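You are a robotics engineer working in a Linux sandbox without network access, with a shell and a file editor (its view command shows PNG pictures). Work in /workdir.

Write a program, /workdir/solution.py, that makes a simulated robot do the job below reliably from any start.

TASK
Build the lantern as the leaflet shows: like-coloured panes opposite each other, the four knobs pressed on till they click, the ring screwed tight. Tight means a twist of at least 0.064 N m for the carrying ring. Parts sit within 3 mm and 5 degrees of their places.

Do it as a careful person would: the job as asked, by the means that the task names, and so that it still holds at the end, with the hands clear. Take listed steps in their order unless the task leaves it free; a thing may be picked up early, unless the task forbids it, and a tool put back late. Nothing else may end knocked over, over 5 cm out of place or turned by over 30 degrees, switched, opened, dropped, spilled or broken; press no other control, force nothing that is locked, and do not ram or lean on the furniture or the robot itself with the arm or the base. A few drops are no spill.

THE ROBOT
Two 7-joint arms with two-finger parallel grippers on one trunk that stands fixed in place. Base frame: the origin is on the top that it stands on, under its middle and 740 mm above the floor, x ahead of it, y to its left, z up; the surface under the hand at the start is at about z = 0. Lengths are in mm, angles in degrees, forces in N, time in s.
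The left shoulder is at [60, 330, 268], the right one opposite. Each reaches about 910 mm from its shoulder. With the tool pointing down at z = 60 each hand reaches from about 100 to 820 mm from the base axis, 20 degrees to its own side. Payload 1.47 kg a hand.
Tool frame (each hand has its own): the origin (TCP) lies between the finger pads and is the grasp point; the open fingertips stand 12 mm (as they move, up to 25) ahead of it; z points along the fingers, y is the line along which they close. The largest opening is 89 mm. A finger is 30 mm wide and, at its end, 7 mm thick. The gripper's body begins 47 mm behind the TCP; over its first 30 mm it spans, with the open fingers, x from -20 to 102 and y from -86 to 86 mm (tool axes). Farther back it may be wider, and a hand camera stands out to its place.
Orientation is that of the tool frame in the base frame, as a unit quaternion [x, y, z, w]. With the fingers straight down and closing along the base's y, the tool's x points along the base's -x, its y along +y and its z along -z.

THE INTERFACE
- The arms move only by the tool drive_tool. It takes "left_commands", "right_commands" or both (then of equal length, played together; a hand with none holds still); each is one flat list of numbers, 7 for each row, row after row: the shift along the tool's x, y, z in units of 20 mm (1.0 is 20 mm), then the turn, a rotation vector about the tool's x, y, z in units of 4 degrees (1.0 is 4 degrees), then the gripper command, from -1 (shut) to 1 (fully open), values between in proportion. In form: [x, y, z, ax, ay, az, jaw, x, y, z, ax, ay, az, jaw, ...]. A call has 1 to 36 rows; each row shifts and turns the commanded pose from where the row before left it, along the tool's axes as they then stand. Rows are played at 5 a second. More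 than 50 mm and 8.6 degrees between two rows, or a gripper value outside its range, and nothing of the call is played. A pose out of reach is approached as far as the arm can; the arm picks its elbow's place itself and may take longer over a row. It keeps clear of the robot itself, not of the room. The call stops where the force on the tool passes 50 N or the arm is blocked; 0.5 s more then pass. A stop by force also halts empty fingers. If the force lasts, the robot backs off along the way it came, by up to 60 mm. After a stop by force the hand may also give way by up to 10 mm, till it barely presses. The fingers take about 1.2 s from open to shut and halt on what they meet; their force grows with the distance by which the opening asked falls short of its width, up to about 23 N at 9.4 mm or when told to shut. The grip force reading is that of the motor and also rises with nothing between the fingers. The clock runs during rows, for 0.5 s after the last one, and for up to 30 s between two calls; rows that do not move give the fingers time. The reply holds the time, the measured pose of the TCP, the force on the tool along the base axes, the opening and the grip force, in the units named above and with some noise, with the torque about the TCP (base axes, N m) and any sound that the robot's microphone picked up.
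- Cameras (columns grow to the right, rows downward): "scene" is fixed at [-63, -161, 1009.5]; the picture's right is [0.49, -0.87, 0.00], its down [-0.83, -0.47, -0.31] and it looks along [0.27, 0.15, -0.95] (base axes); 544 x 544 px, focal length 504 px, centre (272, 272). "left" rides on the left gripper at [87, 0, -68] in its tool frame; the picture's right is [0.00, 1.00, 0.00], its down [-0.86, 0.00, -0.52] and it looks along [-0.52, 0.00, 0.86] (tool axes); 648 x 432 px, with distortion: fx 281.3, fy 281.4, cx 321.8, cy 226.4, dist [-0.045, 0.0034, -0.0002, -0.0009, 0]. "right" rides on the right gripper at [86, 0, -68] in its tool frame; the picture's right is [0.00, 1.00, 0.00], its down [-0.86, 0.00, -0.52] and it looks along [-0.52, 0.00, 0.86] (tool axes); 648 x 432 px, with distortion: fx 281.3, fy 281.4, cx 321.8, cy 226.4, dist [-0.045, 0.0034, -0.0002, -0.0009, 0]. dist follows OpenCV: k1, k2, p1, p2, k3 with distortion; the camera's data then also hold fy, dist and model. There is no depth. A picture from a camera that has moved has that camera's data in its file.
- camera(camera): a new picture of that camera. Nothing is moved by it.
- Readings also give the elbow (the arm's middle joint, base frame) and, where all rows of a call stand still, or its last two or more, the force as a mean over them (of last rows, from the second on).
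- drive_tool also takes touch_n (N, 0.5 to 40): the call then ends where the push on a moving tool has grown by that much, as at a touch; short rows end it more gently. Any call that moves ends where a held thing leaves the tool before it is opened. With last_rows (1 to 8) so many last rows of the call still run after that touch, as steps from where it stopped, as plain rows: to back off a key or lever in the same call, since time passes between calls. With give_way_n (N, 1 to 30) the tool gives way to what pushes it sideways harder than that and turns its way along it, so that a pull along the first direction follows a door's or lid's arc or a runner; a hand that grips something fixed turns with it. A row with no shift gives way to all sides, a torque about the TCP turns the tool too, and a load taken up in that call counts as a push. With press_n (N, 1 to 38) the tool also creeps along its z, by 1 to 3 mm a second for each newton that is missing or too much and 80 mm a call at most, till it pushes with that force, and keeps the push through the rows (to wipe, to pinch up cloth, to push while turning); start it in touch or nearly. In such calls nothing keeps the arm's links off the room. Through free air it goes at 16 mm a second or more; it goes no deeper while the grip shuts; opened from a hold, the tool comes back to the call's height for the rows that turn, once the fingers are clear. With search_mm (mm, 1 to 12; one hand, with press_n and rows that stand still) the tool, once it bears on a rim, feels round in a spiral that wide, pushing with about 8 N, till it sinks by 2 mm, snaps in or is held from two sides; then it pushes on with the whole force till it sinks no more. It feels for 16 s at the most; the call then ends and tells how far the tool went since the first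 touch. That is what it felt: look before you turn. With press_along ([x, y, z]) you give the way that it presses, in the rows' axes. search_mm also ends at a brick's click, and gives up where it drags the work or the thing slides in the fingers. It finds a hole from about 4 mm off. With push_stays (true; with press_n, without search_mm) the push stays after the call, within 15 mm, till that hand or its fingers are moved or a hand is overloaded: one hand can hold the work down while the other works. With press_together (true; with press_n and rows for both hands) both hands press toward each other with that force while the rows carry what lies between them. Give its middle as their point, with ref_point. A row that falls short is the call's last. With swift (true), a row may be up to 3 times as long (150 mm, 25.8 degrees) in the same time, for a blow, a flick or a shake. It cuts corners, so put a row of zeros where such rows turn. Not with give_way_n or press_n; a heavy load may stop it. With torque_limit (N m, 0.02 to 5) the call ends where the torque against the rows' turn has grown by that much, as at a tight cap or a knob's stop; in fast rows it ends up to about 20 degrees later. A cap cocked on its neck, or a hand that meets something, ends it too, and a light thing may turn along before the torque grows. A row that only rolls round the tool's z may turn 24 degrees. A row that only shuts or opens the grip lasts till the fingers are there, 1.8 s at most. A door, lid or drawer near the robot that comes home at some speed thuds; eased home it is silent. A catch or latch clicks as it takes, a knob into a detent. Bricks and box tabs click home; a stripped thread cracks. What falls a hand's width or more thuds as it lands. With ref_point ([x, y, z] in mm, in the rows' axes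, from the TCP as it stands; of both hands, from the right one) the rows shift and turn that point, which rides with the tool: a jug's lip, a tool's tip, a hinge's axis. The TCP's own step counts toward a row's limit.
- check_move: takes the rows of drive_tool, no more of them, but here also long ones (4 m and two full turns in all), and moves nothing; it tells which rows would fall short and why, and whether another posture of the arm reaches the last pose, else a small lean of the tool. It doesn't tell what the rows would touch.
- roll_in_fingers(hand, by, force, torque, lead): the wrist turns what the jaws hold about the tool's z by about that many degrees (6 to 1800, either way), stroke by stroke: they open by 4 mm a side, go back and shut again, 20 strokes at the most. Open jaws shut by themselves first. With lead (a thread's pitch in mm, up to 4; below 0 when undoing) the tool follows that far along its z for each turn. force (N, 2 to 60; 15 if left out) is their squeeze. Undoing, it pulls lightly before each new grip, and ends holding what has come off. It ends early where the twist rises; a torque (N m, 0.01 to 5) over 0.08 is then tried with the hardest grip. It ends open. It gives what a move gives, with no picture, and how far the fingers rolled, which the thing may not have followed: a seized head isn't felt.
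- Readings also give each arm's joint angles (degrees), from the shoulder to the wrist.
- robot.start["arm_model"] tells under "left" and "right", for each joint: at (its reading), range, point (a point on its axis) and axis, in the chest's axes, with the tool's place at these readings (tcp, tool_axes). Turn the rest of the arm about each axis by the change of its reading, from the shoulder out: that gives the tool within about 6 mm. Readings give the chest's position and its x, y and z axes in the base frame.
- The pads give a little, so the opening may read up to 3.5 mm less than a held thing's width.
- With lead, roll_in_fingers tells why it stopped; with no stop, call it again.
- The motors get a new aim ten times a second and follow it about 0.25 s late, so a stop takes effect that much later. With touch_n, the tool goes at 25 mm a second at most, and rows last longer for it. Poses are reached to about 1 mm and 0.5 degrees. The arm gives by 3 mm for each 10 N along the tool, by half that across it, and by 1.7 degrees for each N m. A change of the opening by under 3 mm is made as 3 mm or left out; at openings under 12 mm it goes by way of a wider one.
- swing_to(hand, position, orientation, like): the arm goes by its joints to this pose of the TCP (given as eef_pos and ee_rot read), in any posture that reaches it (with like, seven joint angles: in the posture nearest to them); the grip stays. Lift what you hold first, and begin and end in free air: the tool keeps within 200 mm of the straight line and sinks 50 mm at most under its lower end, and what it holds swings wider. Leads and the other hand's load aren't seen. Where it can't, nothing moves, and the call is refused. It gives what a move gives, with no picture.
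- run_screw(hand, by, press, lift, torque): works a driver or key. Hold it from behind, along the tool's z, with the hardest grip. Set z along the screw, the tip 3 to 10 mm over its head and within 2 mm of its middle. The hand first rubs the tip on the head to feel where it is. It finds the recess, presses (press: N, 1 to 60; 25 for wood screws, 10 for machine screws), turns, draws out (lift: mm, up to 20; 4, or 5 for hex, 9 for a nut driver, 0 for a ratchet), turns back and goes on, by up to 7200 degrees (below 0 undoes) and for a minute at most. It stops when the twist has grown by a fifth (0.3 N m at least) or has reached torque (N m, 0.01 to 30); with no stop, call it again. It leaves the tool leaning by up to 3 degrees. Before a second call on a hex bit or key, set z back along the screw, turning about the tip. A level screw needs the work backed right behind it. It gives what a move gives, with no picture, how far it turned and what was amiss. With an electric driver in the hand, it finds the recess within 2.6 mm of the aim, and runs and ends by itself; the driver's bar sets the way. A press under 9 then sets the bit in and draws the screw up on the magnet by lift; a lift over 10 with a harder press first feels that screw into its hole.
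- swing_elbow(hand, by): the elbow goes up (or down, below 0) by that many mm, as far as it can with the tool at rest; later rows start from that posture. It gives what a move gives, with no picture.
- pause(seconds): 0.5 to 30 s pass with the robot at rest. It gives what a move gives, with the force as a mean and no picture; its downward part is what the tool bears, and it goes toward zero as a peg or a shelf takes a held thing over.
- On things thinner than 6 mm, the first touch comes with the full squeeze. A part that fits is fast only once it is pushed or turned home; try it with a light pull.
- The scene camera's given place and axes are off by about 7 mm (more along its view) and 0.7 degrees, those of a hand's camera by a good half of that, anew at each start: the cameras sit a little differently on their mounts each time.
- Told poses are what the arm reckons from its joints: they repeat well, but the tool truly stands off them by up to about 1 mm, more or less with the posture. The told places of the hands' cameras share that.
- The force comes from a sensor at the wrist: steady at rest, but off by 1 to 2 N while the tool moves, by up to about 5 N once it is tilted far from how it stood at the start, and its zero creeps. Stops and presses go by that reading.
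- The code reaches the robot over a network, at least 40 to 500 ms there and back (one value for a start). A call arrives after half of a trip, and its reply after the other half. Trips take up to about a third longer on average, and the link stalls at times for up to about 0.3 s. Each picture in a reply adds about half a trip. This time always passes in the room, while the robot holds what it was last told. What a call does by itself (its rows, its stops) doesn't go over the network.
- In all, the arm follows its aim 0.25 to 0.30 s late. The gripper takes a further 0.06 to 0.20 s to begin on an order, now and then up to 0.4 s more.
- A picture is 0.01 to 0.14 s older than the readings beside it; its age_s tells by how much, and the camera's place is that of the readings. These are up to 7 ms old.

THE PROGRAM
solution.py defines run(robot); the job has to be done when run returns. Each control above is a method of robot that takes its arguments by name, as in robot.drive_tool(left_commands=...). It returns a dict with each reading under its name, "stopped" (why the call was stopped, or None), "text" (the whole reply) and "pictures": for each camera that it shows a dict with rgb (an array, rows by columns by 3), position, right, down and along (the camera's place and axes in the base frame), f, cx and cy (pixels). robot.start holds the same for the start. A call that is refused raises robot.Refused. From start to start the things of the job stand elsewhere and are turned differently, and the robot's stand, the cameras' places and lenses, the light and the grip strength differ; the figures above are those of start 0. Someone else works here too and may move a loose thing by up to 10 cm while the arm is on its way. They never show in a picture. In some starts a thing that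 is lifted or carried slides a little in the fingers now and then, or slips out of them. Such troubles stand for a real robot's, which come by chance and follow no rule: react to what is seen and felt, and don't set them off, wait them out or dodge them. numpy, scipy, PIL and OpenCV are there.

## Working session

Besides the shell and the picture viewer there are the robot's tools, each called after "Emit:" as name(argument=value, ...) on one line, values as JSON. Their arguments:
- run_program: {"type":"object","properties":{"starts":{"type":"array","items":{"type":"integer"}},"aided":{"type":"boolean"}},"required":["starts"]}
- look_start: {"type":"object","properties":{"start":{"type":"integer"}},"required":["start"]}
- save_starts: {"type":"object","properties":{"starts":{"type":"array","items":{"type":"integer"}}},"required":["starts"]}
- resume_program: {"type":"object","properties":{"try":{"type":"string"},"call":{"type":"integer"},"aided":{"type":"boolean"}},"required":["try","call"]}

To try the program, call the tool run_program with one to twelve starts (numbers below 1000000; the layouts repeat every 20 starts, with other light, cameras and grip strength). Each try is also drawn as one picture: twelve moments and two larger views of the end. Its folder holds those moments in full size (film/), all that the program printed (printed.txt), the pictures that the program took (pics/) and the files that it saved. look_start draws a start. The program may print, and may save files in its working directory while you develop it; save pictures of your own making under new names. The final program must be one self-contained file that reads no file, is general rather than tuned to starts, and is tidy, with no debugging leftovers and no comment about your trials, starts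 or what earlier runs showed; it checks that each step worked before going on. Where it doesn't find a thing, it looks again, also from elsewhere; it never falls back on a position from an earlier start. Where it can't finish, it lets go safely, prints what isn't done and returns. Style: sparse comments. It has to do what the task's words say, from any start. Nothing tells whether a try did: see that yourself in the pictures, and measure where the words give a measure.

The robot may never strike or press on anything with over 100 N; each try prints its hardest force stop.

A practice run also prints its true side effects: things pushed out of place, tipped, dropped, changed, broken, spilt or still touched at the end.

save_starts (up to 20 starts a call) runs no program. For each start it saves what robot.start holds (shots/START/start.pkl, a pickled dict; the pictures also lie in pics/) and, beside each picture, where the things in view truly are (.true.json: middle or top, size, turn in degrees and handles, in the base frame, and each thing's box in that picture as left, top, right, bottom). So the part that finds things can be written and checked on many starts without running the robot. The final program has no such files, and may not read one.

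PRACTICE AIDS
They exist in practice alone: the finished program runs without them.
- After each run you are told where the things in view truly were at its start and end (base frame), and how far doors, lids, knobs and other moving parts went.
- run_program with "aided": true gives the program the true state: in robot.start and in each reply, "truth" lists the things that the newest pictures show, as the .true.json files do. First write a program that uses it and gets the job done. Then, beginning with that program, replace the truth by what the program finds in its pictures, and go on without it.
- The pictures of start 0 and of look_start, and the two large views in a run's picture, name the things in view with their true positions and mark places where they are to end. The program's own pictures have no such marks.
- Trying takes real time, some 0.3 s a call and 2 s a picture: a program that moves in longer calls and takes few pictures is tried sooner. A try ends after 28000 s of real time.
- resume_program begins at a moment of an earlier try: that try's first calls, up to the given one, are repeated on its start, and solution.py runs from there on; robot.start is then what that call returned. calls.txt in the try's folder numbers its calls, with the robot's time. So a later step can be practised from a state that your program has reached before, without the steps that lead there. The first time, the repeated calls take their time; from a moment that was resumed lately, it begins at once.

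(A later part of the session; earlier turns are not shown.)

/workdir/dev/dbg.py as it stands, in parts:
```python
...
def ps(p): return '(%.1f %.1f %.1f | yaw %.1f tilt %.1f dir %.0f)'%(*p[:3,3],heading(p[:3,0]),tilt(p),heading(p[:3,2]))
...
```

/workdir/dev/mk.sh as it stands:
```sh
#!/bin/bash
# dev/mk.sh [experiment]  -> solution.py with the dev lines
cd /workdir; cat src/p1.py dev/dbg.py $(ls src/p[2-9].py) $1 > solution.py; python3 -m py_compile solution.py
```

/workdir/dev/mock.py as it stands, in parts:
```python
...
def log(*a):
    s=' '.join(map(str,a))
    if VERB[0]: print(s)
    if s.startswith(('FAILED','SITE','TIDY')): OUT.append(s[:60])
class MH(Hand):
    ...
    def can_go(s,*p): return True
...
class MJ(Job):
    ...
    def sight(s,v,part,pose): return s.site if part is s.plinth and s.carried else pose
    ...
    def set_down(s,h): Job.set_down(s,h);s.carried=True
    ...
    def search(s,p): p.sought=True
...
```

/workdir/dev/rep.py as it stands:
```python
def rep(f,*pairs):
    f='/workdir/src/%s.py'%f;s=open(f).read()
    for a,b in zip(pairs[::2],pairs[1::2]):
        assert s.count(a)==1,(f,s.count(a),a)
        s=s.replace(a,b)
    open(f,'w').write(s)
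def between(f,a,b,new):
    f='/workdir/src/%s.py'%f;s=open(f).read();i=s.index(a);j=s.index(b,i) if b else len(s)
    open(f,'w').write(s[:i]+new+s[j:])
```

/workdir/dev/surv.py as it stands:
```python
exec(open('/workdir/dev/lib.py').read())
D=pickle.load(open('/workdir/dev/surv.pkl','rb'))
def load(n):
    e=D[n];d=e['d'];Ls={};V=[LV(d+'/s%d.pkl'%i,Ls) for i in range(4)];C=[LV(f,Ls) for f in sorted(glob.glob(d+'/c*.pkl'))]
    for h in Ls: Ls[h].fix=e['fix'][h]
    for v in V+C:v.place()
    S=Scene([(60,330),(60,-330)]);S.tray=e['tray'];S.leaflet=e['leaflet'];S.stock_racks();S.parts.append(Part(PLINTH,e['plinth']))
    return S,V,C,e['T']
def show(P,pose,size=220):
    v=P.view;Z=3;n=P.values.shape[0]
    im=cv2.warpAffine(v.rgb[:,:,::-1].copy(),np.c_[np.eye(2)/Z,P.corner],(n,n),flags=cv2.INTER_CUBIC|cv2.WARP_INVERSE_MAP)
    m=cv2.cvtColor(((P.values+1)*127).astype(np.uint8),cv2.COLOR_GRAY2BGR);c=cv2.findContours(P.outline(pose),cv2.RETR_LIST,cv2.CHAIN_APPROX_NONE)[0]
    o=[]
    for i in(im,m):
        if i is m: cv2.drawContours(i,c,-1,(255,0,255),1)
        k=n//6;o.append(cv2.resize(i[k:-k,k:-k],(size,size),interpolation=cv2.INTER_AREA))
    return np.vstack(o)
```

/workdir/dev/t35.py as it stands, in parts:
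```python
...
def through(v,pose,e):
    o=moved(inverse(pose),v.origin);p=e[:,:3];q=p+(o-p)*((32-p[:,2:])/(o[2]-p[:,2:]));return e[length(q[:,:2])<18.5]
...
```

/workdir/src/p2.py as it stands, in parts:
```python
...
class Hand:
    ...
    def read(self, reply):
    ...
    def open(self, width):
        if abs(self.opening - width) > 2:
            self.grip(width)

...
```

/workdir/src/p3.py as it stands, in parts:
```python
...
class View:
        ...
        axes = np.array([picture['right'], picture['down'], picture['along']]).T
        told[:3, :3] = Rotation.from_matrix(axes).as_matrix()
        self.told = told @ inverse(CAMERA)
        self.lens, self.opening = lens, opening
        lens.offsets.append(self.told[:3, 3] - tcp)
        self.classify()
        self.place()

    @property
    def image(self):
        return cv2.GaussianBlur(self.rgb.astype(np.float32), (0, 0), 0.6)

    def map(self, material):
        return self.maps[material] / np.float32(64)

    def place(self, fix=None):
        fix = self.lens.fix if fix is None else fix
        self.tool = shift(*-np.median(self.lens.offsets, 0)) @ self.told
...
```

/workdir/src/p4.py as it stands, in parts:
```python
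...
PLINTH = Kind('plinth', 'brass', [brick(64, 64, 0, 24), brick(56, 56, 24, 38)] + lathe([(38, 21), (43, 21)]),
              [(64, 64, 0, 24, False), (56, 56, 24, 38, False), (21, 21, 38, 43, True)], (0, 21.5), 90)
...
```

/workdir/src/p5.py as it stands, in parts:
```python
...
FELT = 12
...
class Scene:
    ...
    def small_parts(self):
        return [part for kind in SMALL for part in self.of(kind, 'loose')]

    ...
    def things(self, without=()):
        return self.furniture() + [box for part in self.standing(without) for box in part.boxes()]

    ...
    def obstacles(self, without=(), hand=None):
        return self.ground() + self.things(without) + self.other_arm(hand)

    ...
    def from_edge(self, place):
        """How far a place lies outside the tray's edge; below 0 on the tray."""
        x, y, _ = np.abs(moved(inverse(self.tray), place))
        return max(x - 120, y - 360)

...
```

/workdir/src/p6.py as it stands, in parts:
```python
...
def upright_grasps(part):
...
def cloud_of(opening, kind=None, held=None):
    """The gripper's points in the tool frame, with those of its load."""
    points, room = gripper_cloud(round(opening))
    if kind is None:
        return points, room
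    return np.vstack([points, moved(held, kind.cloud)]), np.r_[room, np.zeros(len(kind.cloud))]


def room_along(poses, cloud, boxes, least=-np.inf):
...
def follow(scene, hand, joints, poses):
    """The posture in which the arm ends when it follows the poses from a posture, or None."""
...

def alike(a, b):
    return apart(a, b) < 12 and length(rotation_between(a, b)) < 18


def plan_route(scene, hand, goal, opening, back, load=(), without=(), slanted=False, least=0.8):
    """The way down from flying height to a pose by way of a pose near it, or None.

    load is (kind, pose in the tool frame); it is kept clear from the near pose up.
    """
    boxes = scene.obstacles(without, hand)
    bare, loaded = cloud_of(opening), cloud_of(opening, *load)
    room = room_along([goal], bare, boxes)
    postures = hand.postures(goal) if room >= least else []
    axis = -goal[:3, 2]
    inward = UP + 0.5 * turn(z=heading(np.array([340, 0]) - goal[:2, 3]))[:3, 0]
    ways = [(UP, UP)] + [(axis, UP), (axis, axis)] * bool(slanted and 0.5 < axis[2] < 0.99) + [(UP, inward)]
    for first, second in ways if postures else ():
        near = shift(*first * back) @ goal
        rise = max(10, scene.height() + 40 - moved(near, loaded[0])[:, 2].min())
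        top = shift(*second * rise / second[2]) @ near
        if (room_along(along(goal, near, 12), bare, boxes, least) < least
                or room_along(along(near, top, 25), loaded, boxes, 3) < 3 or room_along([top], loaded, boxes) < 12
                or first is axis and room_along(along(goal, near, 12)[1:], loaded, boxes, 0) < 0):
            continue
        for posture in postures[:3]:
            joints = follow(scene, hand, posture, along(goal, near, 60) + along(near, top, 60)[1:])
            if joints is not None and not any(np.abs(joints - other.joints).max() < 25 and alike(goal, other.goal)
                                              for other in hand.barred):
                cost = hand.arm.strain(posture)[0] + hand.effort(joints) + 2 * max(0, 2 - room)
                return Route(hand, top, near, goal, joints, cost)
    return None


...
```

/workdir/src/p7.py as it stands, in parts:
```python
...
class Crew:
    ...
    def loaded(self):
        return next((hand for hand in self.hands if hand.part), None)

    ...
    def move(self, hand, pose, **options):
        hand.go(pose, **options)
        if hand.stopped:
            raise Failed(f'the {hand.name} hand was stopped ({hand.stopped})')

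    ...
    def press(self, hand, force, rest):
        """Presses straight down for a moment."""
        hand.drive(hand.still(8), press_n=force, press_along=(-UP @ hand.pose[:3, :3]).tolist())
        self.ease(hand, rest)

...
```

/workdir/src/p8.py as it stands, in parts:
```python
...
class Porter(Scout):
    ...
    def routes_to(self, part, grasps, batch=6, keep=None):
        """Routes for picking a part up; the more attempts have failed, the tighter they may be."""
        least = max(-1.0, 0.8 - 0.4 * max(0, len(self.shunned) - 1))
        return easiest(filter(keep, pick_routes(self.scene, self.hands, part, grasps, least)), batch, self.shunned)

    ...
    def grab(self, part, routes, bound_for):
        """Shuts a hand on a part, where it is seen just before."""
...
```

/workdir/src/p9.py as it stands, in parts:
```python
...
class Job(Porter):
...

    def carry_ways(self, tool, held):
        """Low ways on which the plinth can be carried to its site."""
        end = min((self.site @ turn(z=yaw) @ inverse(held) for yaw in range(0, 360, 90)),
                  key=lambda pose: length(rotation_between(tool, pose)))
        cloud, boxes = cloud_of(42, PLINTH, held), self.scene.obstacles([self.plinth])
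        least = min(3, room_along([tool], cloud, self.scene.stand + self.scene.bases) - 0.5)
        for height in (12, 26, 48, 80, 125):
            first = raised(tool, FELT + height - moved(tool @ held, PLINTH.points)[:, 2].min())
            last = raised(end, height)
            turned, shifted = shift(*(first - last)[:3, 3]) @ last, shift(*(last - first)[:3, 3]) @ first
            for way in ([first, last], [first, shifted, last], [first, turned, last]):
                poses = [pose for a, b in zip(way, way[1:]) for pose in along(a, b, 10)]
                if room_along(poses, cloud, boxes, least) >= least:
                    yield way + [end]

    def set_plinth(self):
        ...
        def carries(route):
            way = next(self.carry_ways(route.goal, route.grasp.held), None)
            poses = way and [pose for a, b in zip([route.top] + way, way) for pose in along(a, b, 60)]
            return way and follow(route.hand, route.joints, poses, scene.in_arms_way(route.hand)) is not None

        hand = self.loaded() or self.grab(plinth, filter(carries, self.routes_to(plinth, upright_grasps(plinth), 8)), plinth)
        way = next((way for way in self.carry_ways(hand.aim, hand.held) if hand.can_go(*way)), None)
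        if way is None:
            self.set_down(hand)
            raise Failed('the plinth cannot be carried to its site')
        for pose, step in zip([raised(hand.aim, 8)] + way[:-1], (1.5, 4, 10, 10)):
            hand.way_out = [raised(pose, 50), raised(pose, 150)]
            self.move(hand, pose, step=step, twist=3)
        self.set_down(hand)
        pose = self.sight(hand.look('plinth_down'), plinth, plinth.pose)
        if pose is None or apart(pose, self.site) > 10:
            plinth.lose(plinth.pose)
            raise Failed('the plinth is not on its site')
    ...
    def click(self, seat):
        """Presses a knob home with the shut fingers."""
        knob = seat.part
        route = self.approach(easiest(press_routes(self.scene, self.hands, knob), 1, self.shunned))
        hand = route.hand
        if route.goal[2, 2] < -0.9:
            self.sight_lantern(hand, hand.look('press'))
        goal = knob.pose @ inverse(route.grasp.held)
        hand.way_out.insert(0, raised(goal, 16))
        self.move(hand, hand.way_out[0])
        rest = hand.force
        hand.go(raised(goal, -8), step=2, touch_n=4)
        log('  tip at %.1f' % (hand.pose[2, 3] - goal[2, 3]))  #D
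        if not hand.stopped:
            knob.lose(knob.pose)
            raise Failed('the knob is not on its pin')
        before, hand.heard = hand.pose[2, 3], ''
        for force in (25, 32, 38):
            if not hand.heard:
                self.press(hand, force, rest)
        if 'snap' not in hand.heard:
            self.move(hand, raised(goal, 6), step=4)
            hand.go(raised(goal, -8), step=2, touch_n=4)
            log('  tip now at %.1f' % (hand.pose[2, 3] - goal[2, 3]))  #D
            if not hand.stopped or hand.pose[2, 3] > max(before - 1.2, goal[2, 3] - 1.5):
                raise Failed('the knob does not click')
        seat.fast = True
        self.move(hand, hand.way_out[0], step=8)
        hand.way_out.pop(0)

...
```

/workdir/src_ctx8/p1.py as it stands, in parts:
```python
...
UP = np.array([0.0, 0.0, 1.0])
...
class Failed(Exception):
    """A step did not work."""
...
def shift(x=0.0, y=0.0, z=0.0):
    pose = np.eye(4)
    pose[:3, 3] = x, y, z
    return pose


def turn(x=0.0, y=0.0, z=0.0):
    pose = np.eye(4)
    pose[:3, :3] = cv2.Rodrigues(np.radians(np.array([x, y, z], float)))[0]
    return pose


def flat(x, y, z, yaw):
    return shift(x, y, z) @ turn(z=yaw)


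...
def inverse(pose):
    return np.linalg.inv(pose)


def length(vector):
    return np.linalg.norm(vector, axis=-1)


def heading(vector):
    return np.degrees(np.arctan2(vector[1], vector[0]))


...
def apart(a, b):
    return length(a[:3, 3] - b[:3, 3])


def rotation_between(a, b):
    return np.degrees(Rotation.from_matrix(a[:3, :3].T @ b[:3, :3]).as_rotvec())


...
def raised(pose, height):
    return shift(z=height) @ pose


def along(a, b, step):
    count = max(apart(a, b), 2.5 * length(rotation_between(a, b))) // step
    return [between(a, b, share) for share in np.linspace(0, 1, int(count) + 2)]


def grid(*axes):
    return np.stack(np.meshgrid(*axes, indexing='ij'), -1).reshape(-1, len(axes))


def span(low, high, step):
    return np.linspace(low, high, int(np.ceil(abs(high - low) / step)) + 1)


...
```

```bash
cd /workdir; cat > dev/e1.py <<'E'
exec(open('/workdir/dev/rep.py').read())
between('p9','    def carry_ways(self','        self.set_down(hand)\n        pose = self.sight(','''    def plinth_ways(self):
        """Free ways for the plinth to its site, the lowest first; on the lowest it is only lightened and slid."""
        scene, pose = self.scene, self.plinth.pose
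        start = flat(*pose[:2, 3], FELT, heading(pose[:3, 0]))
        end = min((self.site @ turn(z=yaw) for yaw in range(0, 360, 90)), key=lambda pose: length(rotation_between(start, pose)))
        sagging, boxes = (PLINTH.cloud - 6 * UP, np.zeros(len(PLINTH.cloud))), scene.things([self.plinth])
        least = min(5, room_along([start], sagging, boxes) - 0.5, room_along([end], sagging, boxes) - 0.5)
        stops = [between(start, end, 0.5) @ shift(*place) for place in grid(span(-150, 150, 30), span(-150, 150, 30), [0])]
        stops = [stop @ turn(*rotation_between(stop, other)) for stop in stops + [start, end] for other in (stop, start, end)
                 if scene.from_edge(stop[:3, 3]) < max(-10, scene.from_edge(start[:3, 3]) + 1)]
        stops.sort(key=lambda stop: round(apart(start, stop) + apart(stop, end)))
        for height in (2, 12, 24, 34, 56, 90)[int(scene.from_edge(start[:3, 3]) > 35):]:
            ways = ([raised(pose, height) for pose in (start, stop, end)] for stop in stops)
            yield from islice((way for way in ways if room_along(through(way, 10), sagging, boxes, least) >= least), 5)

    def can_carry(self, hand, joints, tools):
        return (room_along(through(tools, 15), cloud_of(42), self.scene.obstacles([self.plinth], hand), 0) >= 0
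                and follow(self.scene, hand, joints, through(tools, 60)) is not None)

    def set_plinth(self):
        scene, plinth = self.scene, self.plinth
        if plinth.state == 'lost':
            self.search(plinth)
        if plinth.state == 'lost':
            raise Failed('the plinth is not found')
        if any(map(self.on_site, scene.small_parts())):
            self.site, self.tidied = None, []
            raise Failed('the site is not free')
        if plinth.state == 'held':
            self.set_down(self.loaded())
        routes = list(self.routes_to(plinth, upright_grasps(plinth), 24))
        hand = self.grab(plinth, (route for way in self.plinth_ways() for route in routes if route not in route.hand.barred and self.can_carry(
            route.hand, route.joints, [route.top] + [pose @ inverse(route.grasp.held) for pose in way])), plinth)
        ways = ([pose @ inverse(hand.held) for pose in way] for way in self.plinth_ways())
        way = next((way for way in ways if self.can_carry(hand, hand.joints, way) and hand.can_go(*way)), None)
        if way is None:
            raise Failed('the plinth cannot be brought to its site')
        log('  way', *[ps(pose @ hand.held) for pose in way])  #D
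        for pose, step in zip(way, (2, 6, 6)):
            hand.way_out = [raised(pose, 50), raised(pose, 150)]
            self.move(hand, pose, step=step, twist=2.5)
''')
rep('p9',"if route not in route.hand.barred and self.can_carry(","if not route.hand.bars(route.goal, route.joints) and self.can_carry(")
rep('p1',"def grid(*axes):",'''def through(poses, step):
    return [pose for a, b in zip(poses, poses[1:]) for pose in along(a, b, step)]


def alike(a, b):
    return apart(a, b) < 12 and length(rotation_between(a, b)) < 18


def grid(*axes):''')
rep('p6','''def alike(a, b):
    return apart(a, b) < 12 and length(rotation_between(a, b)) < 18


''','','''            if joints is not None and not any(np.abs(joints - other.joints).max() < 25 and alike(goal, other.goal)
                                              for other in hand.barred):
''','''            if joints is not None and not hand.bars(goal, joints):
''',"along(goal, near, 60) + along(near, top, 60)[1:]","through([goal, near, top], 60)")
rep('p2',"    @property\n    def roll",'''    def bars(self, goal, joints):
        """Whether a route like this one has proved impossible."""
        return any(np.abs(joints - route.joints).max() < 25 and alike(goal, route.goal) for route in self.barred)

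    @property
    def roll''')
rep('p9',"""            if not hand.heard:
                self.press(hand, force, rest)
        if 'snap' not in hand.heard:
""","""            if not hand.heard:
                self.press(hand, force, rest)
        if 'snap' not in hand.heard or 'pop' in hand.heard:
""")
E
python3 dev/e1.py; sed -i 's/if s.startswith((.FAILED.,.SITE.,.TIDY.)): OUT.append(s\[:60\])/if s.startswith(("FAILED","SITE","TIDY","  way")): OUT.append(s[:60] if s[0]!=" " else "h="+s.split()[3])/' dev/mock.py; export OMP_NUM_THREADS=1; (timeout 570 python3 dev/mock.py 20 21 22 23 24 25 26 27 28 > /tmp/m1 2>&1 &); timeout 570 python3 dev/mock.py 29 30 31 32 34 35 36 38 39 > /tmp/m2 2>&1; cat /tmp/m1 /tmp/m2 | cut -c1-420
```

```text
20 OK 73s swings 44 SITE (289.5 57.3 12.0 | yaw 0.0 tilt 0.0 dir 48) plinth (203 h=14.0 Lb9 (210,200) Rb1 > Lk5 (510,-160) Lk2 > Lk5 (510,-160) Lk2 > Lk5 (490,-160) Lk2 > Lk17 (490,-200) Lk4 > Lr10 (270,200) Rr3 >
21 OK 70s swings 36 SITE (292.5 138.5 12.0 | yaw 90.7 tilt 0.0 dir -92) plinth ( h=14.0 Rb1 > Lk10 (170,-100) Lk0 > Lk1 (170,-20) Lk4 > Rk9 (170,-20) Rk1 > Rk13 (170,-20) Rk1 > Rr1 >
22 OK 46s swings 41 SITE (260.1 118.9 12.0 | yaw 90.6 tilt 0.0 dir -139) plinth  h=14.0 Rb0 > Lk3 > Lk1 > Lk5 (250,-20) Lk1 > Lk5 (250,-20) Lk2 > Rr3 (250,-20) Rr1 > IK? right(260.1 118.9 294.3 | yaw -116.8 tilt 180.0 dir -44) IK? right(260.1 118.9 302.7 | yaw -134.4 tilt 180.0 dir -44) IK? right(260.1 118.9 340.8 | yaw -134.4 tilt 180.0 dir -44)
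23 OK 147s swings 41 SITE (330.3 55.2 12.0 | yaw 0.1 tilt 0.0 dir 93) plinth (196 TIDY knob [193.2  145.99   8.  ] h=14.0 TIDY knob [193.2  145.99   8.  ] Lb1 > TIDY knob [193.2  145.99   8.  ] TIDY knob [193.2  145.99   8.  ] Rk4 > Rk14 (290,220) Lk5 > Rk6 (290,220) Rk1 > Rk11 (250,220) Lk11 > Rr12 (290,220) Rr1 >
24 OK 63s swings 41 SITE (302.9 143.1 12.0 | yaw 1.8 tilt 0.0 dir 101) plinth (2 h=14.0 Rb1 > Lk3 > Lk3 > Lk14 (250,-0) Rk2 > Rk7 (250,-0) Lk4 > Lr6 (250,-0) Lr1 >
25 OK 63s swings 48 SITE (318.0 -15.5 12.0 | yaw 1.3 tilt 0.0 dir -99) plinth (2 h=14.0 Lb18 (190,-0) Lb5 > Rk2 > Lk2 > Lk1 (190,40) Rk3 > Lk9 (190,80) Lk1 > Lr1 >
26 OK 77s swings 39 SITE (291.2 126.4 12.0 | yaw -0.2 tilt 0.0 dir -95) plinth ( h=14.0 Rb0 > Lk1 > Lk8 > Lk1 (290,-0) Lk2 > Lk11 (250,-0) Lk1 > Lr16 (290,-0) Lr2 >
29 OK 97s swings 52 SITE (257.3 48.7 12.0 | yaw 1.8 tilt 0.0 dir 77) plinth (239 h=14.0 Lb1 > Rk24 (230,180) Rk3 > Lk2 (230,180) Lk8 > Lk11 (230,180) Rk1 > Rk16 (470,-240) Lk5 > Lr8 (250,180) Rr4 >
30 OK 68s swings 43 SITE (291.6 47.6 12.0 | yaw 89.6 tilt 0.0 dir -51) plinth (2 TIDY burner [356.27 124.31  28.  ] Rb0 (410,160) h=14.0 Rb1 > Lk3 (410,160) Lk1 > Lk2 (410,160) Lk1 > Lk8 (410,160) Lk1 > Lk12 (170,-100) Lk1 > Lr2 >
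31 OK 51s swings 45 SITE (291.0 46.1 12.0 | yaw 0.1 tilt 0.0 dir -87) plinth (25 h=14.0 Lb2 > Lk1 > Lk11 (250,220) Lk7 > Rk5 (290,220) Rk1 > Rk9 (290,220) Lk5 > Lr9 (290,220) Lr3 >
32 OK 46s swings 36 SITE (290.1 86.2 12.0 | yaw -0.1 tilt 0.0 dir 104) plinth (2 h=14.0 Lb2 > Rk1 > Rk12 (170,-80) Lk4 > Lk2 (410,180) Lk2 > Lk4 (170,-80) Lk1 > Lr5 (510,-100) Lr2 >
34 OK 87s swings 55 SITE (260.9 34.3 12.0 | yaw -0.2 tilt 0.0 dir 9) plinth (168 h=14.0 Rb1 > Rk0 > Lk11 (210,-100) Lk1 > Lk2 (230,-100) Lk1 > Lk23 (290,160) Lk5 > Rr18 (230,-100) Lr2 >
35 OK 63s swings 52 SITE (282.0 -22.7 12.0 | yaw -0.0 tilt 0.0 dir -123) plinth  h=14.0 Lb2 (290,100) Rb3 > Rk2 > Lk10 (210,120) Lk2 > Rk11 (210,120) Rk1 > Lk1 (210,120) Rk3 > Rr5 (250,120) Rr1 >
36 OK 82s swings 61 SITE (308.4 51.0 12.0 | yaw 2.1 tilt 0.0 dir 87) plinth (155 TIDY ring [337.75  58.85  18.3 ] Lr0 (370,180) FAILED no hand can get there FAILED no hand can get there FAILED no hand can get there FAILED no hand can get there h=14.0 Rb1 > Lk14 (250,200) Rk1 > Lk20 (250,200) Lk8 > Lk20 (250,200) Rk1 > Rk8 (250,200) Lk7 > Lr2 >
38 OK 60s swings 47 SITE (301.8 115.9 12.0 | yaw 90.1 tilt 0.0 dir 87) plinth (3 h=14.0 Rb8 (350,-20) Rb1 > Lk2 > Lk2 > Lk4 (250,-20) Lk1 > Lk2 > Lr8 (330,-20) Rr6 >
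```

```bash
cd /workdir; export OMP_NUM_THREADS=1; (timeout 500 python3 dev/mock.py 27 39 > /tmp/m1 2>&1 &); timeout 500 python3 dev/mock.py 28 > /tmp/m2 2>&1; sleep 45; cat /tmp/m1 /tmp/m2 | cut -c1-420; bash dev/mk.sh
```

```text
27 OK 93s swings 46 SITE (295.2 38.6 12.0 | yaw -1.5 tilt 0.0 dir 88) plinth (24 h=14.0 Lb5 (290,200) Lb1 > Rk2 (270,200) Rk1 > Lk6 (270,200) Lk3 > Lk6 (270,200) Rk2 > Rk14 (270,200) Lk6 > Lr0 >
28 OK 99s swings 52 SITE (278.4 -54.6 12.0 | yaw 1.0 tilt 0.0 dir 112) plinth (2 h=14.0 Lb1 (270,80) Rb6 > Lk14 (190,80) Rk4 > Lk1 > Lk8 (190,80) Rk4 > Rk11 (190,80) Rk1 > Rr11 (190,80) Rr2 >
```

```bash
sleep 60; cat /tmp/m1 | cut -c1-520
```

```text
27 OK 93s swings 46 SITE (295.2 38.6 12.0 | yaw -1.5 tilt 0.0 dir 88) plinth (24 h=14.0 Lb5 (290,200) Lb1 > Rk2 (270,200) Rk1 > Lk6 (270,200) Lk3 > Lk6 (270,200) Rk2 > Rk14 (270,200) Lk6 > Lr0 >
39 OK 95s swings 50 SITE (301.4 155.9 12.0 | yaw -0.1 tilt 0.0 dir 116) plinth ( h=14.0 Rb2 (250,20) Rb1 > Rk1 > Lk8 > Rk25 (290,20) Rk0 > Lk2 (250,20) Lk2 > Lr5 (290,20) Lr6 >
```

Emit:
run_program(starts=[100,102,104,106,111,112,113,117], aided=true)

```text
start 100: the program ran to its end; ended at 1277 s after 892 calls; force stops 0; side effects: none; picture: runs/022_start100/film.png
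truly, at the start (base frame, mm): lantern plinth middle [205.0, 35.0, 34.0], turned -179.0 degrees; copper oil burner middle [431.0, 267.0, 19.0], turned -70.0 degrees; grooved post middle [351.0, 416.0, 78.0], turned -90.0 degrees; red jali pane middle [321.0, -67.0, 63.0], turned 0.0 degrees; grooved post middle [351.0, 366.0, 78.0], turned -90.0 degrees; green jali pane middle [321.0, -167.0, 63.0], turned 0.0 degrees; grooved post middle [351.0, 316.0, 78.0], turned -90.0 degrees; red jali pane middle [321.0, -117.0, 63.0], turned 0.0 degrees; grooved post middle [351.0, 266.0, 78.0], turned -90.0 degrees; green jali pane middle [321.0, -217.0, 63.0], turned 0.0 degrees; domed lantern roof middle [231.0, 346.0, 53.0], turned -90.0 degrees; acorn knob middle [411.0, -235.0, 10.0], turned -8.0 degrees; acorn knob middle [143.0, -276.0, 8.0], turned -167.0 degrees; acorn knob middle [238.0, -132.0, 20.0], turned -138.0 degrees; acorn knob middle [345.0, -284.0, 8.0], turned 120.0 degrees; carrying ring middle [327.0, 167.0, 18.0], turned -89.0 degrees
truly, at the end (base frame, mm): lantern plinth middle [291.0, 55.0, 34.0], turned 180.0 degrees; copper oil burner middle [291.0, 55.0, 66.0], turned -64.0 degrees; grooved post middle [335.0, 98.0, 96.0], turned -180.0 degrees; red jali pane middle [248.0, 55.0, 97.0], turned 91.0 degrees; grooved post middle [248.0, 99.0, 96.0], turned -90.0 degrees; green jali pane middle [283.0, 158.0, 33.0], turned 170.0 degrees; grooved post middle [248.0, 12.0, 96.0], turned -180.0 degrees; red jali pane middle [335.0, 55.0, 97.0], turned 89.0 degrees; grooved post middle [334.0, 12.0, 96.0], turned -90.0 degrees; green jali pane middle [291.0, 99.0, 97.0], turned 0.0 degrees; domed lantern roof middle [231.0, 346.0, 53.0],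 turned -90.0 degrees; acorn knob middle [412.0, -235.0, 10.0], turned -13.0 degrees; acorn knob middle [143.0, -276.0, 8.0], turned -167.0 degrees; acorn knob middle [238.0, -132.0, 20.0], turned -138.0 degrees; acorn knob middle [345.0, -284.0, 8.0], turned 120.0 degrees; carrying ring middle [328.0, 170.0, 18.0], turned -86.0 degrees
Not done: pane, roof, knob, ring (no pane can be taken).

start 102: the program ran to its end; ended at 1400 s after 826 calls; force stops 0; side effects: none; picture: runs/022_start102/film.png
truly, at the start (base frame, mm): lantern plinth middle [189.0, 138.0, 34.0], turned -116.0 degrees; copper oil burner middle [350.0, 30.0, 28.0], turned -147.0 degrees; grooved post middle [347.0, 369.0, 78.0], turned -89.0 degrees; red jali pane middle [323.0, -114.0, 63.0], turned 1.0 degrees; grooved post middle [347.0, 319.0, 78.0], turned -89.0 degrees; green jali pane middle [324.0, -214.0, 63.0], turned 1.0 degrees; grooved post middle [348.0, 269.0, 78.0], turned -89.0 degrees; red jali pane middle [323.0, -164.0, 63.0], turned 1.0 degrees; grooved post middle [348.0, 219.0, 78.0], turned -89.0 degrees; green jali pane middle [324.0, -264.0, 63.0], turned 1.0 degrees; domed lantern roof middle [227.0, 298.0, 53.0], turned -89.0 degrees; acorn knob middle [223.0, -235.0, 20.0], turned -145.0 degrees; acorn knob middle [251.0, -87.0, 20.0], turned -116.0 degrees; acorn knob middle [169.0, -44.0, 20.0], turned 179.0 degrees; acorn knob middle [267.0, -327.0, 8.0], turned -103.0 degrees; carrying ring middle [408.0, 128.0, 13.0], turned -121.0 degrees
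truly, at the end (base frame, mm): lantern plinth middle [260.0, 117.0, 34.0], turned -89.0 degrees; grooved post middle [304.0, 75.0, 96.0], turned -89.0 degrees; red jali pane middle [261.0, 74.0, 97.0], turned 0.0 degrees; grooved post middle [218.0, 74.0, 96.0], turned -180.0 degrees; green jali pane middle [217.0, 117.0, 97.0], turned 90.0 degrees; grooved post middle [217.0, 160.0, 96.0], turned -89.0 degrees; grooved post middle [303.0, 161.0, 96.0], turned -90.0 degrees; green jali pane middle [304.0, 117.0, 97.0], turned 90.0 degrees; domed lantern roof middle [261.0, 117.0, 178.0], turned -91.0 degrees; acorn knob middle [304.0, 74.0, 161.0], turned -93.0 degrees; acorn knob middle [217.0, 160.0, 161.0], turned 72.0 degrees; acorn knob middle [303.0, 161.0, 161.0], turned 40.0 degrees; acorn knob middle [218.0, 74.0, 161.0], turned -88.0 degrees; carrying ring middle [261.0, 117.0, 224.0], turned 166.0 degrees

start 104: the program ran to its end; ended at 1436 s after 863 calls; force stops 0; side effects: none; picture: runs/022_start104/film.png
truly, at the start (base frame, mm): lantern plinth middle [232.0, 163.0, 34.0], turned 37.0 degrees; copper oil burner middle [349.0, 24.0, 28.0], turned 111.0 degrees; grooved post middle [395.0, 415.0, 78.0], turned -88.0 degrees; red jali pane middle [380.0, -69.0, 63.0], turned 2.0 degrees; grooved post middle [397.0, 365.0, 78.0], turned -88.0 degrees; green jali pane middle [383.0, -169.0, 63.0], turned 2.0 degrees; grooved post middle [398.0, 315.0, 78.0], turned -88.0 degrees; red jali pane middle [382.0, -119.0, 63.0], turned 2.0 degrees; grooved post middle [400.0, 265.0, 78.0], turned -88.0 degrees; green jali pane middle [385.0, -219.0, 63.0], turned 2.0 degrees; domed lantern roof middle [278.0, 341.0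, 53.0], turned -88.0 degrees; acorn knob middle [207.0, -156.0, 8.0], turned -100.0 degrees; acorn knob middle [200.0, 3.0, 8.0], turned -158.0 degrees; acorn knob middle [458.0, -239.0, 20.0], turned 180.0 degrees; acorn knob middle [274.0, -247.0, 20.0], turned 145.0 degrees; carrying ring middle [452.0, 267.0, 15.0], turned 37.0 degrees
truly, at the end (base frame, mm): lantern plinth middle [293.0, 153.0, 34.0], turned 2.0 degrees; grooved post middle [334.0, 197.0, 96.0], turned -89.0 degrees; red jali pane middle [249.0, 151.0, 97.0], turned -88.0 degrees; grooved post middle [248.0, 194.0, 96.0], turned -88.0 degrees; grooved post middle [251.0, 108.0, 96.0], turned -88.0 degrees; grooved post middle [337.0, 111.0, 96.0], turned -88.0 degrees; domed lantern roof middle [293.0, 152.0, 178.0], turned -87.0 degrees; acorn knob middle [334.0, 197.0, 161.0], turned -33.0 degrees; acorn knob middle [251.0, 108.0, 161.0], turned 86.0 degrees; acorn knob middle [248.0, 194.0, 161.0], turned 66.0 degrees; acorn knob middle [337.0, 111.0, 161.0], turned -90.0 degrees; carrying ring middle [293.0, 152.0, 224.0], turned 157.0 degrees

start 106: the program ran to its end; ended at 1224 s after 807 calls; force stops 0; side effects: none; picture: runs/022_start106/film.png
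truly, at the start (base frame, mm): lantern plinth middle [266.0, 114.0, 34.0], turned 28.0 degrees; copper oil burner middle [435.0, 11.0, 28.0], turned -167.0 degrees; grooved post middle [401.0, 416.0, 78.0], turned -90.0 degrees; red jali pane middle [371.0, -71.0, 63.0], turned 0.0 degrees; grooved post middle [401.0, 366.0, 78.0], turned -90.0 degrees; green jali pane middle [371.0, -171.0, 63.0], turned 0.0 degrees; grooved post middle [401.0, 316.0, 78.0], turned -90.0 degrees; red jali pane middle [371.0, -121.0, 63.0], turned 0.0 degrees; grooved post middle [401.0, 266.0, 78.0], turned -90.0 degrees; green jali pane middle [371.0, -221.0, 63.0], turned 0.0 degrees; domed lantern roof middle [281.0, 346.0, 53.0], turned -90.0 degrees; acorn knob middle [227.0, -166.0, 20.0], turned -31.0 degrees; acorn knob middle [307.0, -106.0, 20.0], turned -59.0 degrees; acorn knob middle [303.0, -174.0, 20.0], turned -23.0 degrees; acorn knob middle [283.0, -19.0, 20.0], turned 35.0 degrees; carrying ring middle [466.0, 294.0, 6.0], turned 12.0 degrees
truly, at the end (base frame, mm): lantern plinth middle [292.0, 126.0, 34.0], turned 0.0 degrees; red jali pane middle [248.0, 126.0, 97.0], turned 90.0 degrees; grooved post middle [248.0, 169.0, 96.0], turned -180.0 degrees; grooved post middle [249.0, 83.0, 96.0], turned -90.0 degrees; grooved post middle [335.0, 83.0, 96.0], turned -89.0 degrees; green jali pane middle [291.0, 83.0, 97.0], turned 0.0 degrees; domed lantern roof middle [291.0, 126.0, 178.0], turned -91.0 degrees; acorn knob middle [335.0, 83.0, 161.0], turned -116.0 degrees; acorn knob middle [334.0, 169.0, 161.0], turned 33.0 degrees; acorn knob middle [249.0, 83.0, 161.0], turned -78.0 degrees; acorn knob middle [248.0, 169.0, 161.0], turned 64.0 degrees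; carrying ring middle [291.0, 126.0, 224.0], turned -65.0 degrees

start 111: the program ran to its end; ended at 1588 s after 947 calls; force stops 0; side effects: none; picture: runs/022_start111/film.png
truly, at the start (base frame, mm): lantern plinth middle [253.0, 33.0, 34.0], turned 12.0 degrees; copper oil burner middle [323.0, 154.0, 28.0], turned 146.0 degrees; grooved post middle [401.0, 416.0, 78.0], turned -90.0 degrees; red jali pane middle [371.0, -67.0, 63.0], turned 0.0 degrees; grooved post middle [401.0, 366.0, 78.0], turned -90.0 degrees; green jali pane middle [371.0, -167.0, 63.0], turned 0.0 degrees; grooved post middle [401.0, 316.0, 78.0], turned -90.0 degrees; red jali pane middle [371.0, -117.0, 63.0], turned 0.0 degrees; grooved post middle [401.0, 266.0, 78.0], turned -90.0 degrees; green jali pane middle [371.0, -217.0, 63.0], turned 0.0 degrees; domed lantern roof middle [281.0, 346.0, 53.0], turned -90.0 degrees; acorn knob middle [215.0, -159.0, 20.0], turned 162.0 degrees; acorn knob middle [309.0, -274.0, 11.0], turned -59.0 degrees; acorn knob middle [196.0, -233.0, 8.0], turned 158.0 degrees; acorn knob middle [439.0, -284.0, 8.0], turned 64.0 degrees; carrying ring middle [404.0, -26.0, 18.0], turned -109.0 degrees
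truly, at the end (base frame, mm): lantern plinth middle [291.0, 45.0, 34.0], turned 0.0 degrees; grooved post middle [248.0, 88.0, 96.0], turned 180.0 degrees; red jali pane middle [247.0, 45.0, 97.0], turned -90.0 degrees; grooved post middle [247.0, 2.0, 96.0], turned -179.0 degrees; grooved post middle [333.0, 88.0, 96.0], turned -91.0 degrees; red jali pane middle [334.0, 45.0, 97.0], turned 90.0 degrees; grooved post middle [334.0, 2.0, 96.0], turned -90.0 degrees; domed lantern roof middle [291.0, 45.0, 178.0], turned -91.0 degrees; acorn knob middle [334.0, 2.0, 161.0], turned -92.0 degrees; acorn knob middle [248.0, 88.0, 161.0], turned 108.0 degrees; acorn knob middle [333.0, 88.0, 161.0], turned 50.0 degrees; acorn knob middle [247.0, 2.0, 161.0], turned -149.0 degrees; carrying ring middle [291.0, 45.0, 224.0], turned 161.0 degrees

start 112: the program ran to its end; ended at 1505 s after 1023 calls; force stops 0; side effects: none; picture: runs/022_start112/film.png
truly, at the start (base frame, mm): lantern plinth middle [296.0, 64.0, 34.0], turned -170.0 degrees; copper oil burner middle [417.0, 97.0, 28.0], turned -3.0 degrees; grooved post middle [401.0, 416.0, 78.0], turned -90.0 degrees; red jali pane middle [371.0, -67.0, 63.0], turned 0.0 degrees; grooved post middle [401.0, 366.0, 78.0], turned -90.0 degrees; green jali pane middle [371.0, -167.0, 63.0], turned 0.0 degrees; grooved post middle [401.0, 316.0, 78.0], turned -90.0 degrees; red jali pane middle [371.0, -117.0, 63.0], turned 0.0 degrees; grooved post middle [401.0, 266.0, 78.0], turned -90.0 degrees; green jali pane middle [371.0, -217.0, 63.0], turned 0.0 degrees; domed lantern roof middle [281.0, 346.0, 53.0], turned -90.0 degrees; acorn knob middle [192.0, -257.0, 13.0], turned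 169.0 degrees; acorn knob middle [442.0, -258.0, 20.0], turned -160.0 degrees; acorn knob middle [225.0, -61.0, 20.0], turned -153.0 degrees; acorn knob middle [380.0, -259.0, 20.0], turned -118.0 degrees; carrying ring middle [457.0, -133.0, 14.0], turned 40.0 degrees
truly, at the end (base frame, mm): lantern plinth middle [292.0, 87.0, 34.0], turned -179.0 degrees; grooved post middle [335.0, 130.0, 96.0], turned -179.0 degrees; red jali pane middle [249.0, 86.0, 97.0], turned 90.0 degrees; grooved post middle [249.0, 43.0, 96.0], turned 180.0 degrees; grooved post middle [249.0, 129.0, 96.0], turned -180.0 degrees; red jali pane middle [335.0, 87.0, 97.0], turned 90.0 degrees; grooved post middle [335.0, 44.0, 96.0], turned -90.0 degrees; domed lantern roof middle [292.0, 87.0, 178.0], turned -91.0 degrees; acorn knob middle [249.0, 43.0, 161.0], turned 69.0 degrees; acorn knob middle [249.0, 129.0, 161.0], turned 65.0 degrees; acorn knob middle [335.0, 44.0, 161.0], turned -55.0 degrees; acorn knob middle [335.0, 130.0, 161.0], turned 71.0 degrees; carrying ring middle [292.0, 87.0, 224.0], turned -138.0 degrees

start 113: the program ran to its end; ended at 1307 s after 828 calls; force stops 0; side effects: none; picture: runs/022_start113/film.png
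truly, at the start (base frame, mm): lantern plinth middle [241.0, 97.0, 34.0], turned 98.0 degrees; copper oil burner middle [442.0, 147.0, 28.0], turned 90.0 degrees; grooved post middle [401.0, 316.0, 78.0], turned -90.0 degrees; red jali pane middle [371.0, -167.0, 63.0], turned 0.0 degrees; grooved post middle [401.0, 266.0, 78.0], turned -90.0 degrees; green jali pane middle [371.0, -267.0, 63.0], turned 0.0 degrees; grooved post middle [401.0, 216.0, 78.0], turned -90.0 degrees; red jali pane middle [371.0, -217.0, 63.0], turned 0.0 degrees; grooved post middle [401.0, 166.0, 78.0], turned -90.0 degrees; green jali pane middle [371.0, -317.0, 63.0], turned 0.0 degrees; domed lantern roof middle [281.0, 246.0, 53.0], turned -90.0 degrees; acorn knob middle [295.0, -190.0, 20.0], turned 77.0 degrees; acorn knob middle [447.0, -241.0, 20.0], turned -138.0 degrees; acorn knob middle [315.0, -140.0, 20.0], turned 168.0 degrees; acorn knob middle [272.0, -59.0, 20.0], turned 157.0 degrees; carrying ring middle [448.0, 11.0, 18.0], turned 173.0 degrees
truly, at the end (base frame, mm): lantern plinth middle [291.0, 67.0, 34.0], turned 89.0 degrees; copper oil burner middle [291.0, 66.0, 66.0], turned 16.0 degrees; grooved post middle [248.0, 110.0, 96.0], turned -91.0 degrees; red jali pane middle [248.0, 68.0, 97.0], turned 90.0 degrees; grooved post middle [248.0, 24.0, 96.0], turned -91.0 degrees; green jali pane middle [292.0, 109.0, 97.0], turned -1.0 degrees; grooved post middle [334.0, 109.0, 96.0], turned -90.0 degrees; red jali pane middle [335.0, 66.0, 97.0], turned 90.0 degrees; grooved post middle [334.0, 23.0, 96.0], turned -91.0 degrees; green jali pane middle [372.0, -380.0, 18.0], turned 0.0 degrees; domed lantern roof middle [281.0, 246.0, 53.0], turned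 -90.0 degrees; acorn knob middle [295.0, -190.0, 20.0], turned 77.0 degrees; acorn knob middle [447.0, -241.0, 20.0], turned -138.0 degrees; acorn knob middle [315.0, -140.0, 20.0], turned 168.0 degrees; acorn knob middle [272.0, -59.0, 20.0], turned 157.0 degrees; carrying ring middle [448.0, 11.0, 18.0], turned 173.0 degrees
Not done: pane, roof, knob, ring (no pane can be taken).

start 117: the program ran to its end; ended at 711 s after 503 calls; force stops 0; side effects: none; picture: runs/022_start117/film.png
truly, at the start (base frame, mm): lantern plinth middle [182.0, 49.0, 34.0], turned 57.0 degrees; copper oil burner middle [338.0, 117.0, 28.0], turned 153.0 degrees; grooved post middle [352.0, 325.0, 78.0], turned -89.0 degrees; red jali pane middle [327.0, -159.0, 63.0], turned 1.0 degrees; grooved post middle [353.0, 275.0, 78.0], turned -89.0 degrees; green jali pane middle [328.0, -259.0, 63.0], turned 1.0 degrees; grooved post middle [353.0, 225.0, 78.0], turned -89.0 degrees; red jali pane middle [327.0, -209.0, 63.0], turned 1.0 degrees; grooved post middle [354.0, 175.0, 78.0], turned -89.0 degrees; green jali pane middle [328.0, -309.0, 63.0], turned 1.0 degrees; domed lantern roof middle [233.0, 254.0, 53.0], turned -89.0 degrees; acorn knob middle [176.0, -153.0, 20.0], turned -103.0 degrees; acorn knob middle [276.0, -339.0, 20.0], turned 175.0 degrees; acorn knob middle [191.0, -68.0, 20.0], turned -120.0 degrees; acorn knob middle [392.0, -337.0, 20.0], turned -167.0 degrees; carrying ring middle [406.0, 194.0, 15.0], turned -104.0 degrees
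truly, at the end (base frame, mm): lantern plinth middle [297.0, -29.0, 34.0], turned 90.0 degrees; copper oil burner middle [297.0, -29.0, 66.0], turned 166.0 degrees; grooved post middle [353.0, 324.0, 78.0], turned -89.0 degrees; red jali pane middle [327.0, -158.0, 63.0], turned 1.0 degrees; grooved post middle [304.0, -72.0, 57.0], turned -154.0 degrees; green jali pane middle [328.0, -258.0, 63.0], turned 1.0 degrees; grooved post middle [254.0, 14.0, 96.0], turned -90.0 degrees; red jali pane middle [327.0, -208.0, 63.0], turned 1.0 degrees; grooved post middle [340.0, 14.0, 96.0], turned -90.0 degrees; green jali pane middle [328.0, -308.0, 63.0], turned 1.0 degrees; domed lantern roof middle [233.0, 254.0, 53.0], turned -89.0 degrees; acorn knob middle [276.0, -339.0, 20.0], turned 175.0 degrees; acorn knob middle [191.0, -68.0, 20.0], turned -120.0 degrees; acorn knob middle [392.0, -337.0, 20.0], turned -167.0 degrees; carrying ring middle [406.0, 194.0, 15.0], turned -104.0 degrees
Not done: post, pane, roof, knob, ring (the post does not go into its seat).
```

```bash
cd /workdir; for s in 100 102 104 106 111 112 113 117; do echo "== $s: leant $(grep -c leant runs/022_start$s/log.txt); $(grep FAILED runs/022_start$s/log.txt | cut -c8-60 | uniq -c | tr -s ' ' | tr '\n' ';')"; done; for s in 100 113; do echo == $s; grep -B22 -m1 "FAILED the pane" runs/022_start$s/log.txt | cut -c1-210 | sed 's/head pan.*\]//'; done
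```

```text
== 100: leant 0;  1 the pane does not go into its seat; 1 the pane slipped; 13 no pane can be taken;
== 102: leant 0;  2 the plinth slipped; 1 the ring is no longer where it was;
== 104: leant 0;  1 the plinth slipped; 1 the pane does not go into its seat; 1 the knob slipped;
== 106: leant 0;  2 the plinth slipped;
== 111: leant 0;  1 the fingers missed the knob; 1 the knob is no longer where it was; 1 the knob needs another grasp; 2 the knob slipped;
== 112: leant 0;  1 the knob does not click; 1 no ring can be taken;
== 113: leant 0;  1 the pane slipped; 12 no pane can be taken;
== 117: leant 0;  1 the plinth slipped; 1 the post does not go into its seat; 1 the post is not in its seat; 11 the post does not go into its seat;
== 100
 route left cost 0.9 (320.9 -167.6 96.8 | yaw -180.0 tilt 180.0 dir 147) [  62.   17.   -0.   87.    0.   76. -118.]
  447.3 l [ 320.5 -167.   150.9] e [-0.4  0.6 -0.9] F [-0.1  0.3  0.3] Tz 0.0 op 22.7 
  448.2 l [ 320.5 -167.   151. ] e [-0.4  0.6 -0.8] F [-0.1  0.4  0.3] Tz 0.0 op 22.7 
  449.2 l [ 320.  -166.7  131.7] e [-0.9  0.9 -0.8] F [0.2 0.2 0.3] Tz 0.01 op 22.7 
  451.7 l [ 320.6 -167.1   96. ] e [-0.3  0.5 -0.8] F [0.  0.1 0.4] Tz 0.01 op 22.7 {'touch_n': 5}
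  453.2 l [ 320.6 -167.5   96.1] e [-0.3  0.1 -0.7] F [ 0.1 -1.   0.4] Tz 0.05 op 3.2 
  454.1 l [ 320.6 -167.5   96.1] e [-0.3  0.1 -0.7] F [ 0.  -1.2  0.4] Tz 0.06 op 3.5 
  455.8 l [ 320.7 -166.4  118. ] e [-0.2  1.2 -0.8] F [-0.1  0.4 -0.2] Tz 0.0 op 3.2 
  457.2 l [ 320.4 -167.   151.4] e [-0.5  0.6 -0.4] F [-0.1  0.1  0.1] Tz 0.0 op 1.6 
STEP mount pane @457
 route left cost 0.6 (291.0 98.8 129.8 | yaw -180.0 tilt 179.7 dir 135) [  45.  -29.    0.  136.    0.   74. -135.]
  458.9 l [ 320.2 -166.8  277.5] e [-0.7  0.8 -1. ] F [ 0.1  0.4 -0.5] Tz 0.01 op 1.6 
  460.7 l [290.6  98.8 277.7] e [-0.4 -0.  -0.1] F [ 0.2  0.1 -0.5] Tz 0.0 op 1.6 {'swing': [45.0, -29.0, 0.0, 136.0, 0.0, 74.0, -135.0]}
  461.9 l [291.2  98.9 258.1] e [0.2 0.1 0.3] F [-0.1  0.4 -0.4] Tz 0.01 op 1.6 
  pic 051_over_pane
  load pane [ 2.  -0.   1.5] [0. 0. 0.] q 1.00
  held pane at [289.3  99.3 223.4] tilt 0 dir 92 TRUE d [ 9.3  1.3 44.4] tilt 20 yaw 0.0
  lantern [-1.   0.2  0.7] -0.3 matched 0.62 1
  463.0 l [292.2  98.7 259.1] e [ 0.1 -0.3 -0.2] F [-0.1  0.1 -0.3] Tz 0.01 op 1.6 
  464.4 l [292.2  98.6 254.1] e [ 0.1 -0.4 24.8] F [-0.9  0.3  0.5] Tz 0.01 op 1.6 {'touch_n': 6} stopped in row 4 (left hand): touch
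  probe 0.0 0.0 short by 122.8 [-0.8  0.2  0.8]
  465.4 l [292.3  98.2 258.1] e [ 0.1 -0.4  0. ] F [-0.2  0.2 -0.3] Tz 0.0 op 1.6 
FAILED the pane does not go into its seat
== 113
  448.1 l [290.9 110.2 130. ] e [-0.1 -0.8  8.2] F [-0.4  0.   0.4] Tz 0.01 op 3.2 {'touch_n': 6} stopped in row 28 (left hand): touch
  probe 0.0 0.0 short by 0.2 [-0.2  0.3  1.1]
  449.4 l [290.9 110.2 130. ] e [0. 0. 0.] F [ 0.   0.1 -0.1] Tz 0.01 op 22.8 
  450.9 l [290.6 110.5 154.8] e [-0.3  0.1 -0.2] F [ 0.  -0.1 -0.5] Tz 0.0 op 22.8 
  452.6 l [290.5 110.9 257.6] e [-0.5 -0.1 -0.2] F [ 0.  -0.3 -0.4] Tz -0.01 op 22.8 
  pic 050_done_pane
  fitted pane at [291.4 110.2  96.5] tilt 0 dir 0 TRUE d [-0.6  1.2 -0.5] tilt 0 yaw -1.0
  verify [ 0.4 -0.6  0.1] tilt 0.0 matched 0.87
STEP fetch pane @453
 route right cost 3.2 (370.7 -316.8 96.8 | yaw -0.1 tilt 180.0 dir 72) [  2. -33.  -0. 139.   0.  74.   3.]
  454.1 l [290.  111.5 278.1] e [-0.7  0.5 -0.2] F [ 0.  -0.1 -0.4] Tz 0.0 op 22.8 
  458.9 l [249.5 540.2 399.6] e [-0.5  0.2 -0.4] F [ 0.2 -0.1 -0.4] Tz 0.0 op 22.8 {'swing': [-17.0, -38.0, -19.0, 120.0, -12.0, 97.0, -153.0]}
  462.8 r [ 370.8 -316.8  278.6] e [0.1 0.  0.1] F [ 0.9 -0.7  0.3] Tz 0.01 op 88.8 {'swing': [2.0, -33.0, -0.0, 139.0, 0.0, 74.0, 3.0]}
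  464.8 r [ 370.8 -316.9  278.7] e [ 0.1 -0.1  0.2] F [ 0.8 -0.6  0.4] Tz 0.01 op 22.8 
  466.7 r [ 370.8 -316.7  151.8] e [0.1 0.1 0. ] F [ 0.9 -0.6  0.5] Tz 0.01 op 22.8 
  467.6 r [ 370.8 -316.7  152. ] e [0.1 0.1 0.2] F [ 1.  -0.5  0.5] Tz 0.01 op 22.8 
  468.7 r [ 370.8 -316.9  132.5] e [ 0.1 -0.1 -0. ] F [ 0.9 -0.6  0.5] Tz 0.01 op 22.8 
  471.2 r [ 370.4 -317.2   96.4] e [-0.3 -0.4 -0.4] F [ 0.8 -0.6  0.3] Tz 0.01 op 22.8 {'touch_n': 5}
  472.7 r [ 370.1 -317.7   96.5] e [-0.6 -0.9 -0.3] F [ 1.1 -3.3  0.2] Tz 0.08 op 3.6 
  473.6 r [ 370.1 -317.7   96.5] e [-0.6 -0.9 -0.3] F [ 1.1 -3.4  0.3] Tz 0.09 op 3.6 
  475.3 r [ 370.5 -316.7  118.4] e [-0.2  0.1 -0.4] F [ 0.9 -0.6 -0.4] Tz 0.0 op 3.2 
  476.8 r [ 370.5 -316.4  151.7] e [-0.2  0.4 -0.1] F [ 1.  -0.7  0.4] Tz 0.01 op 0.0  stopped in row 4 (right hand): the held thing left the tool
FAILED the pane slipped
```

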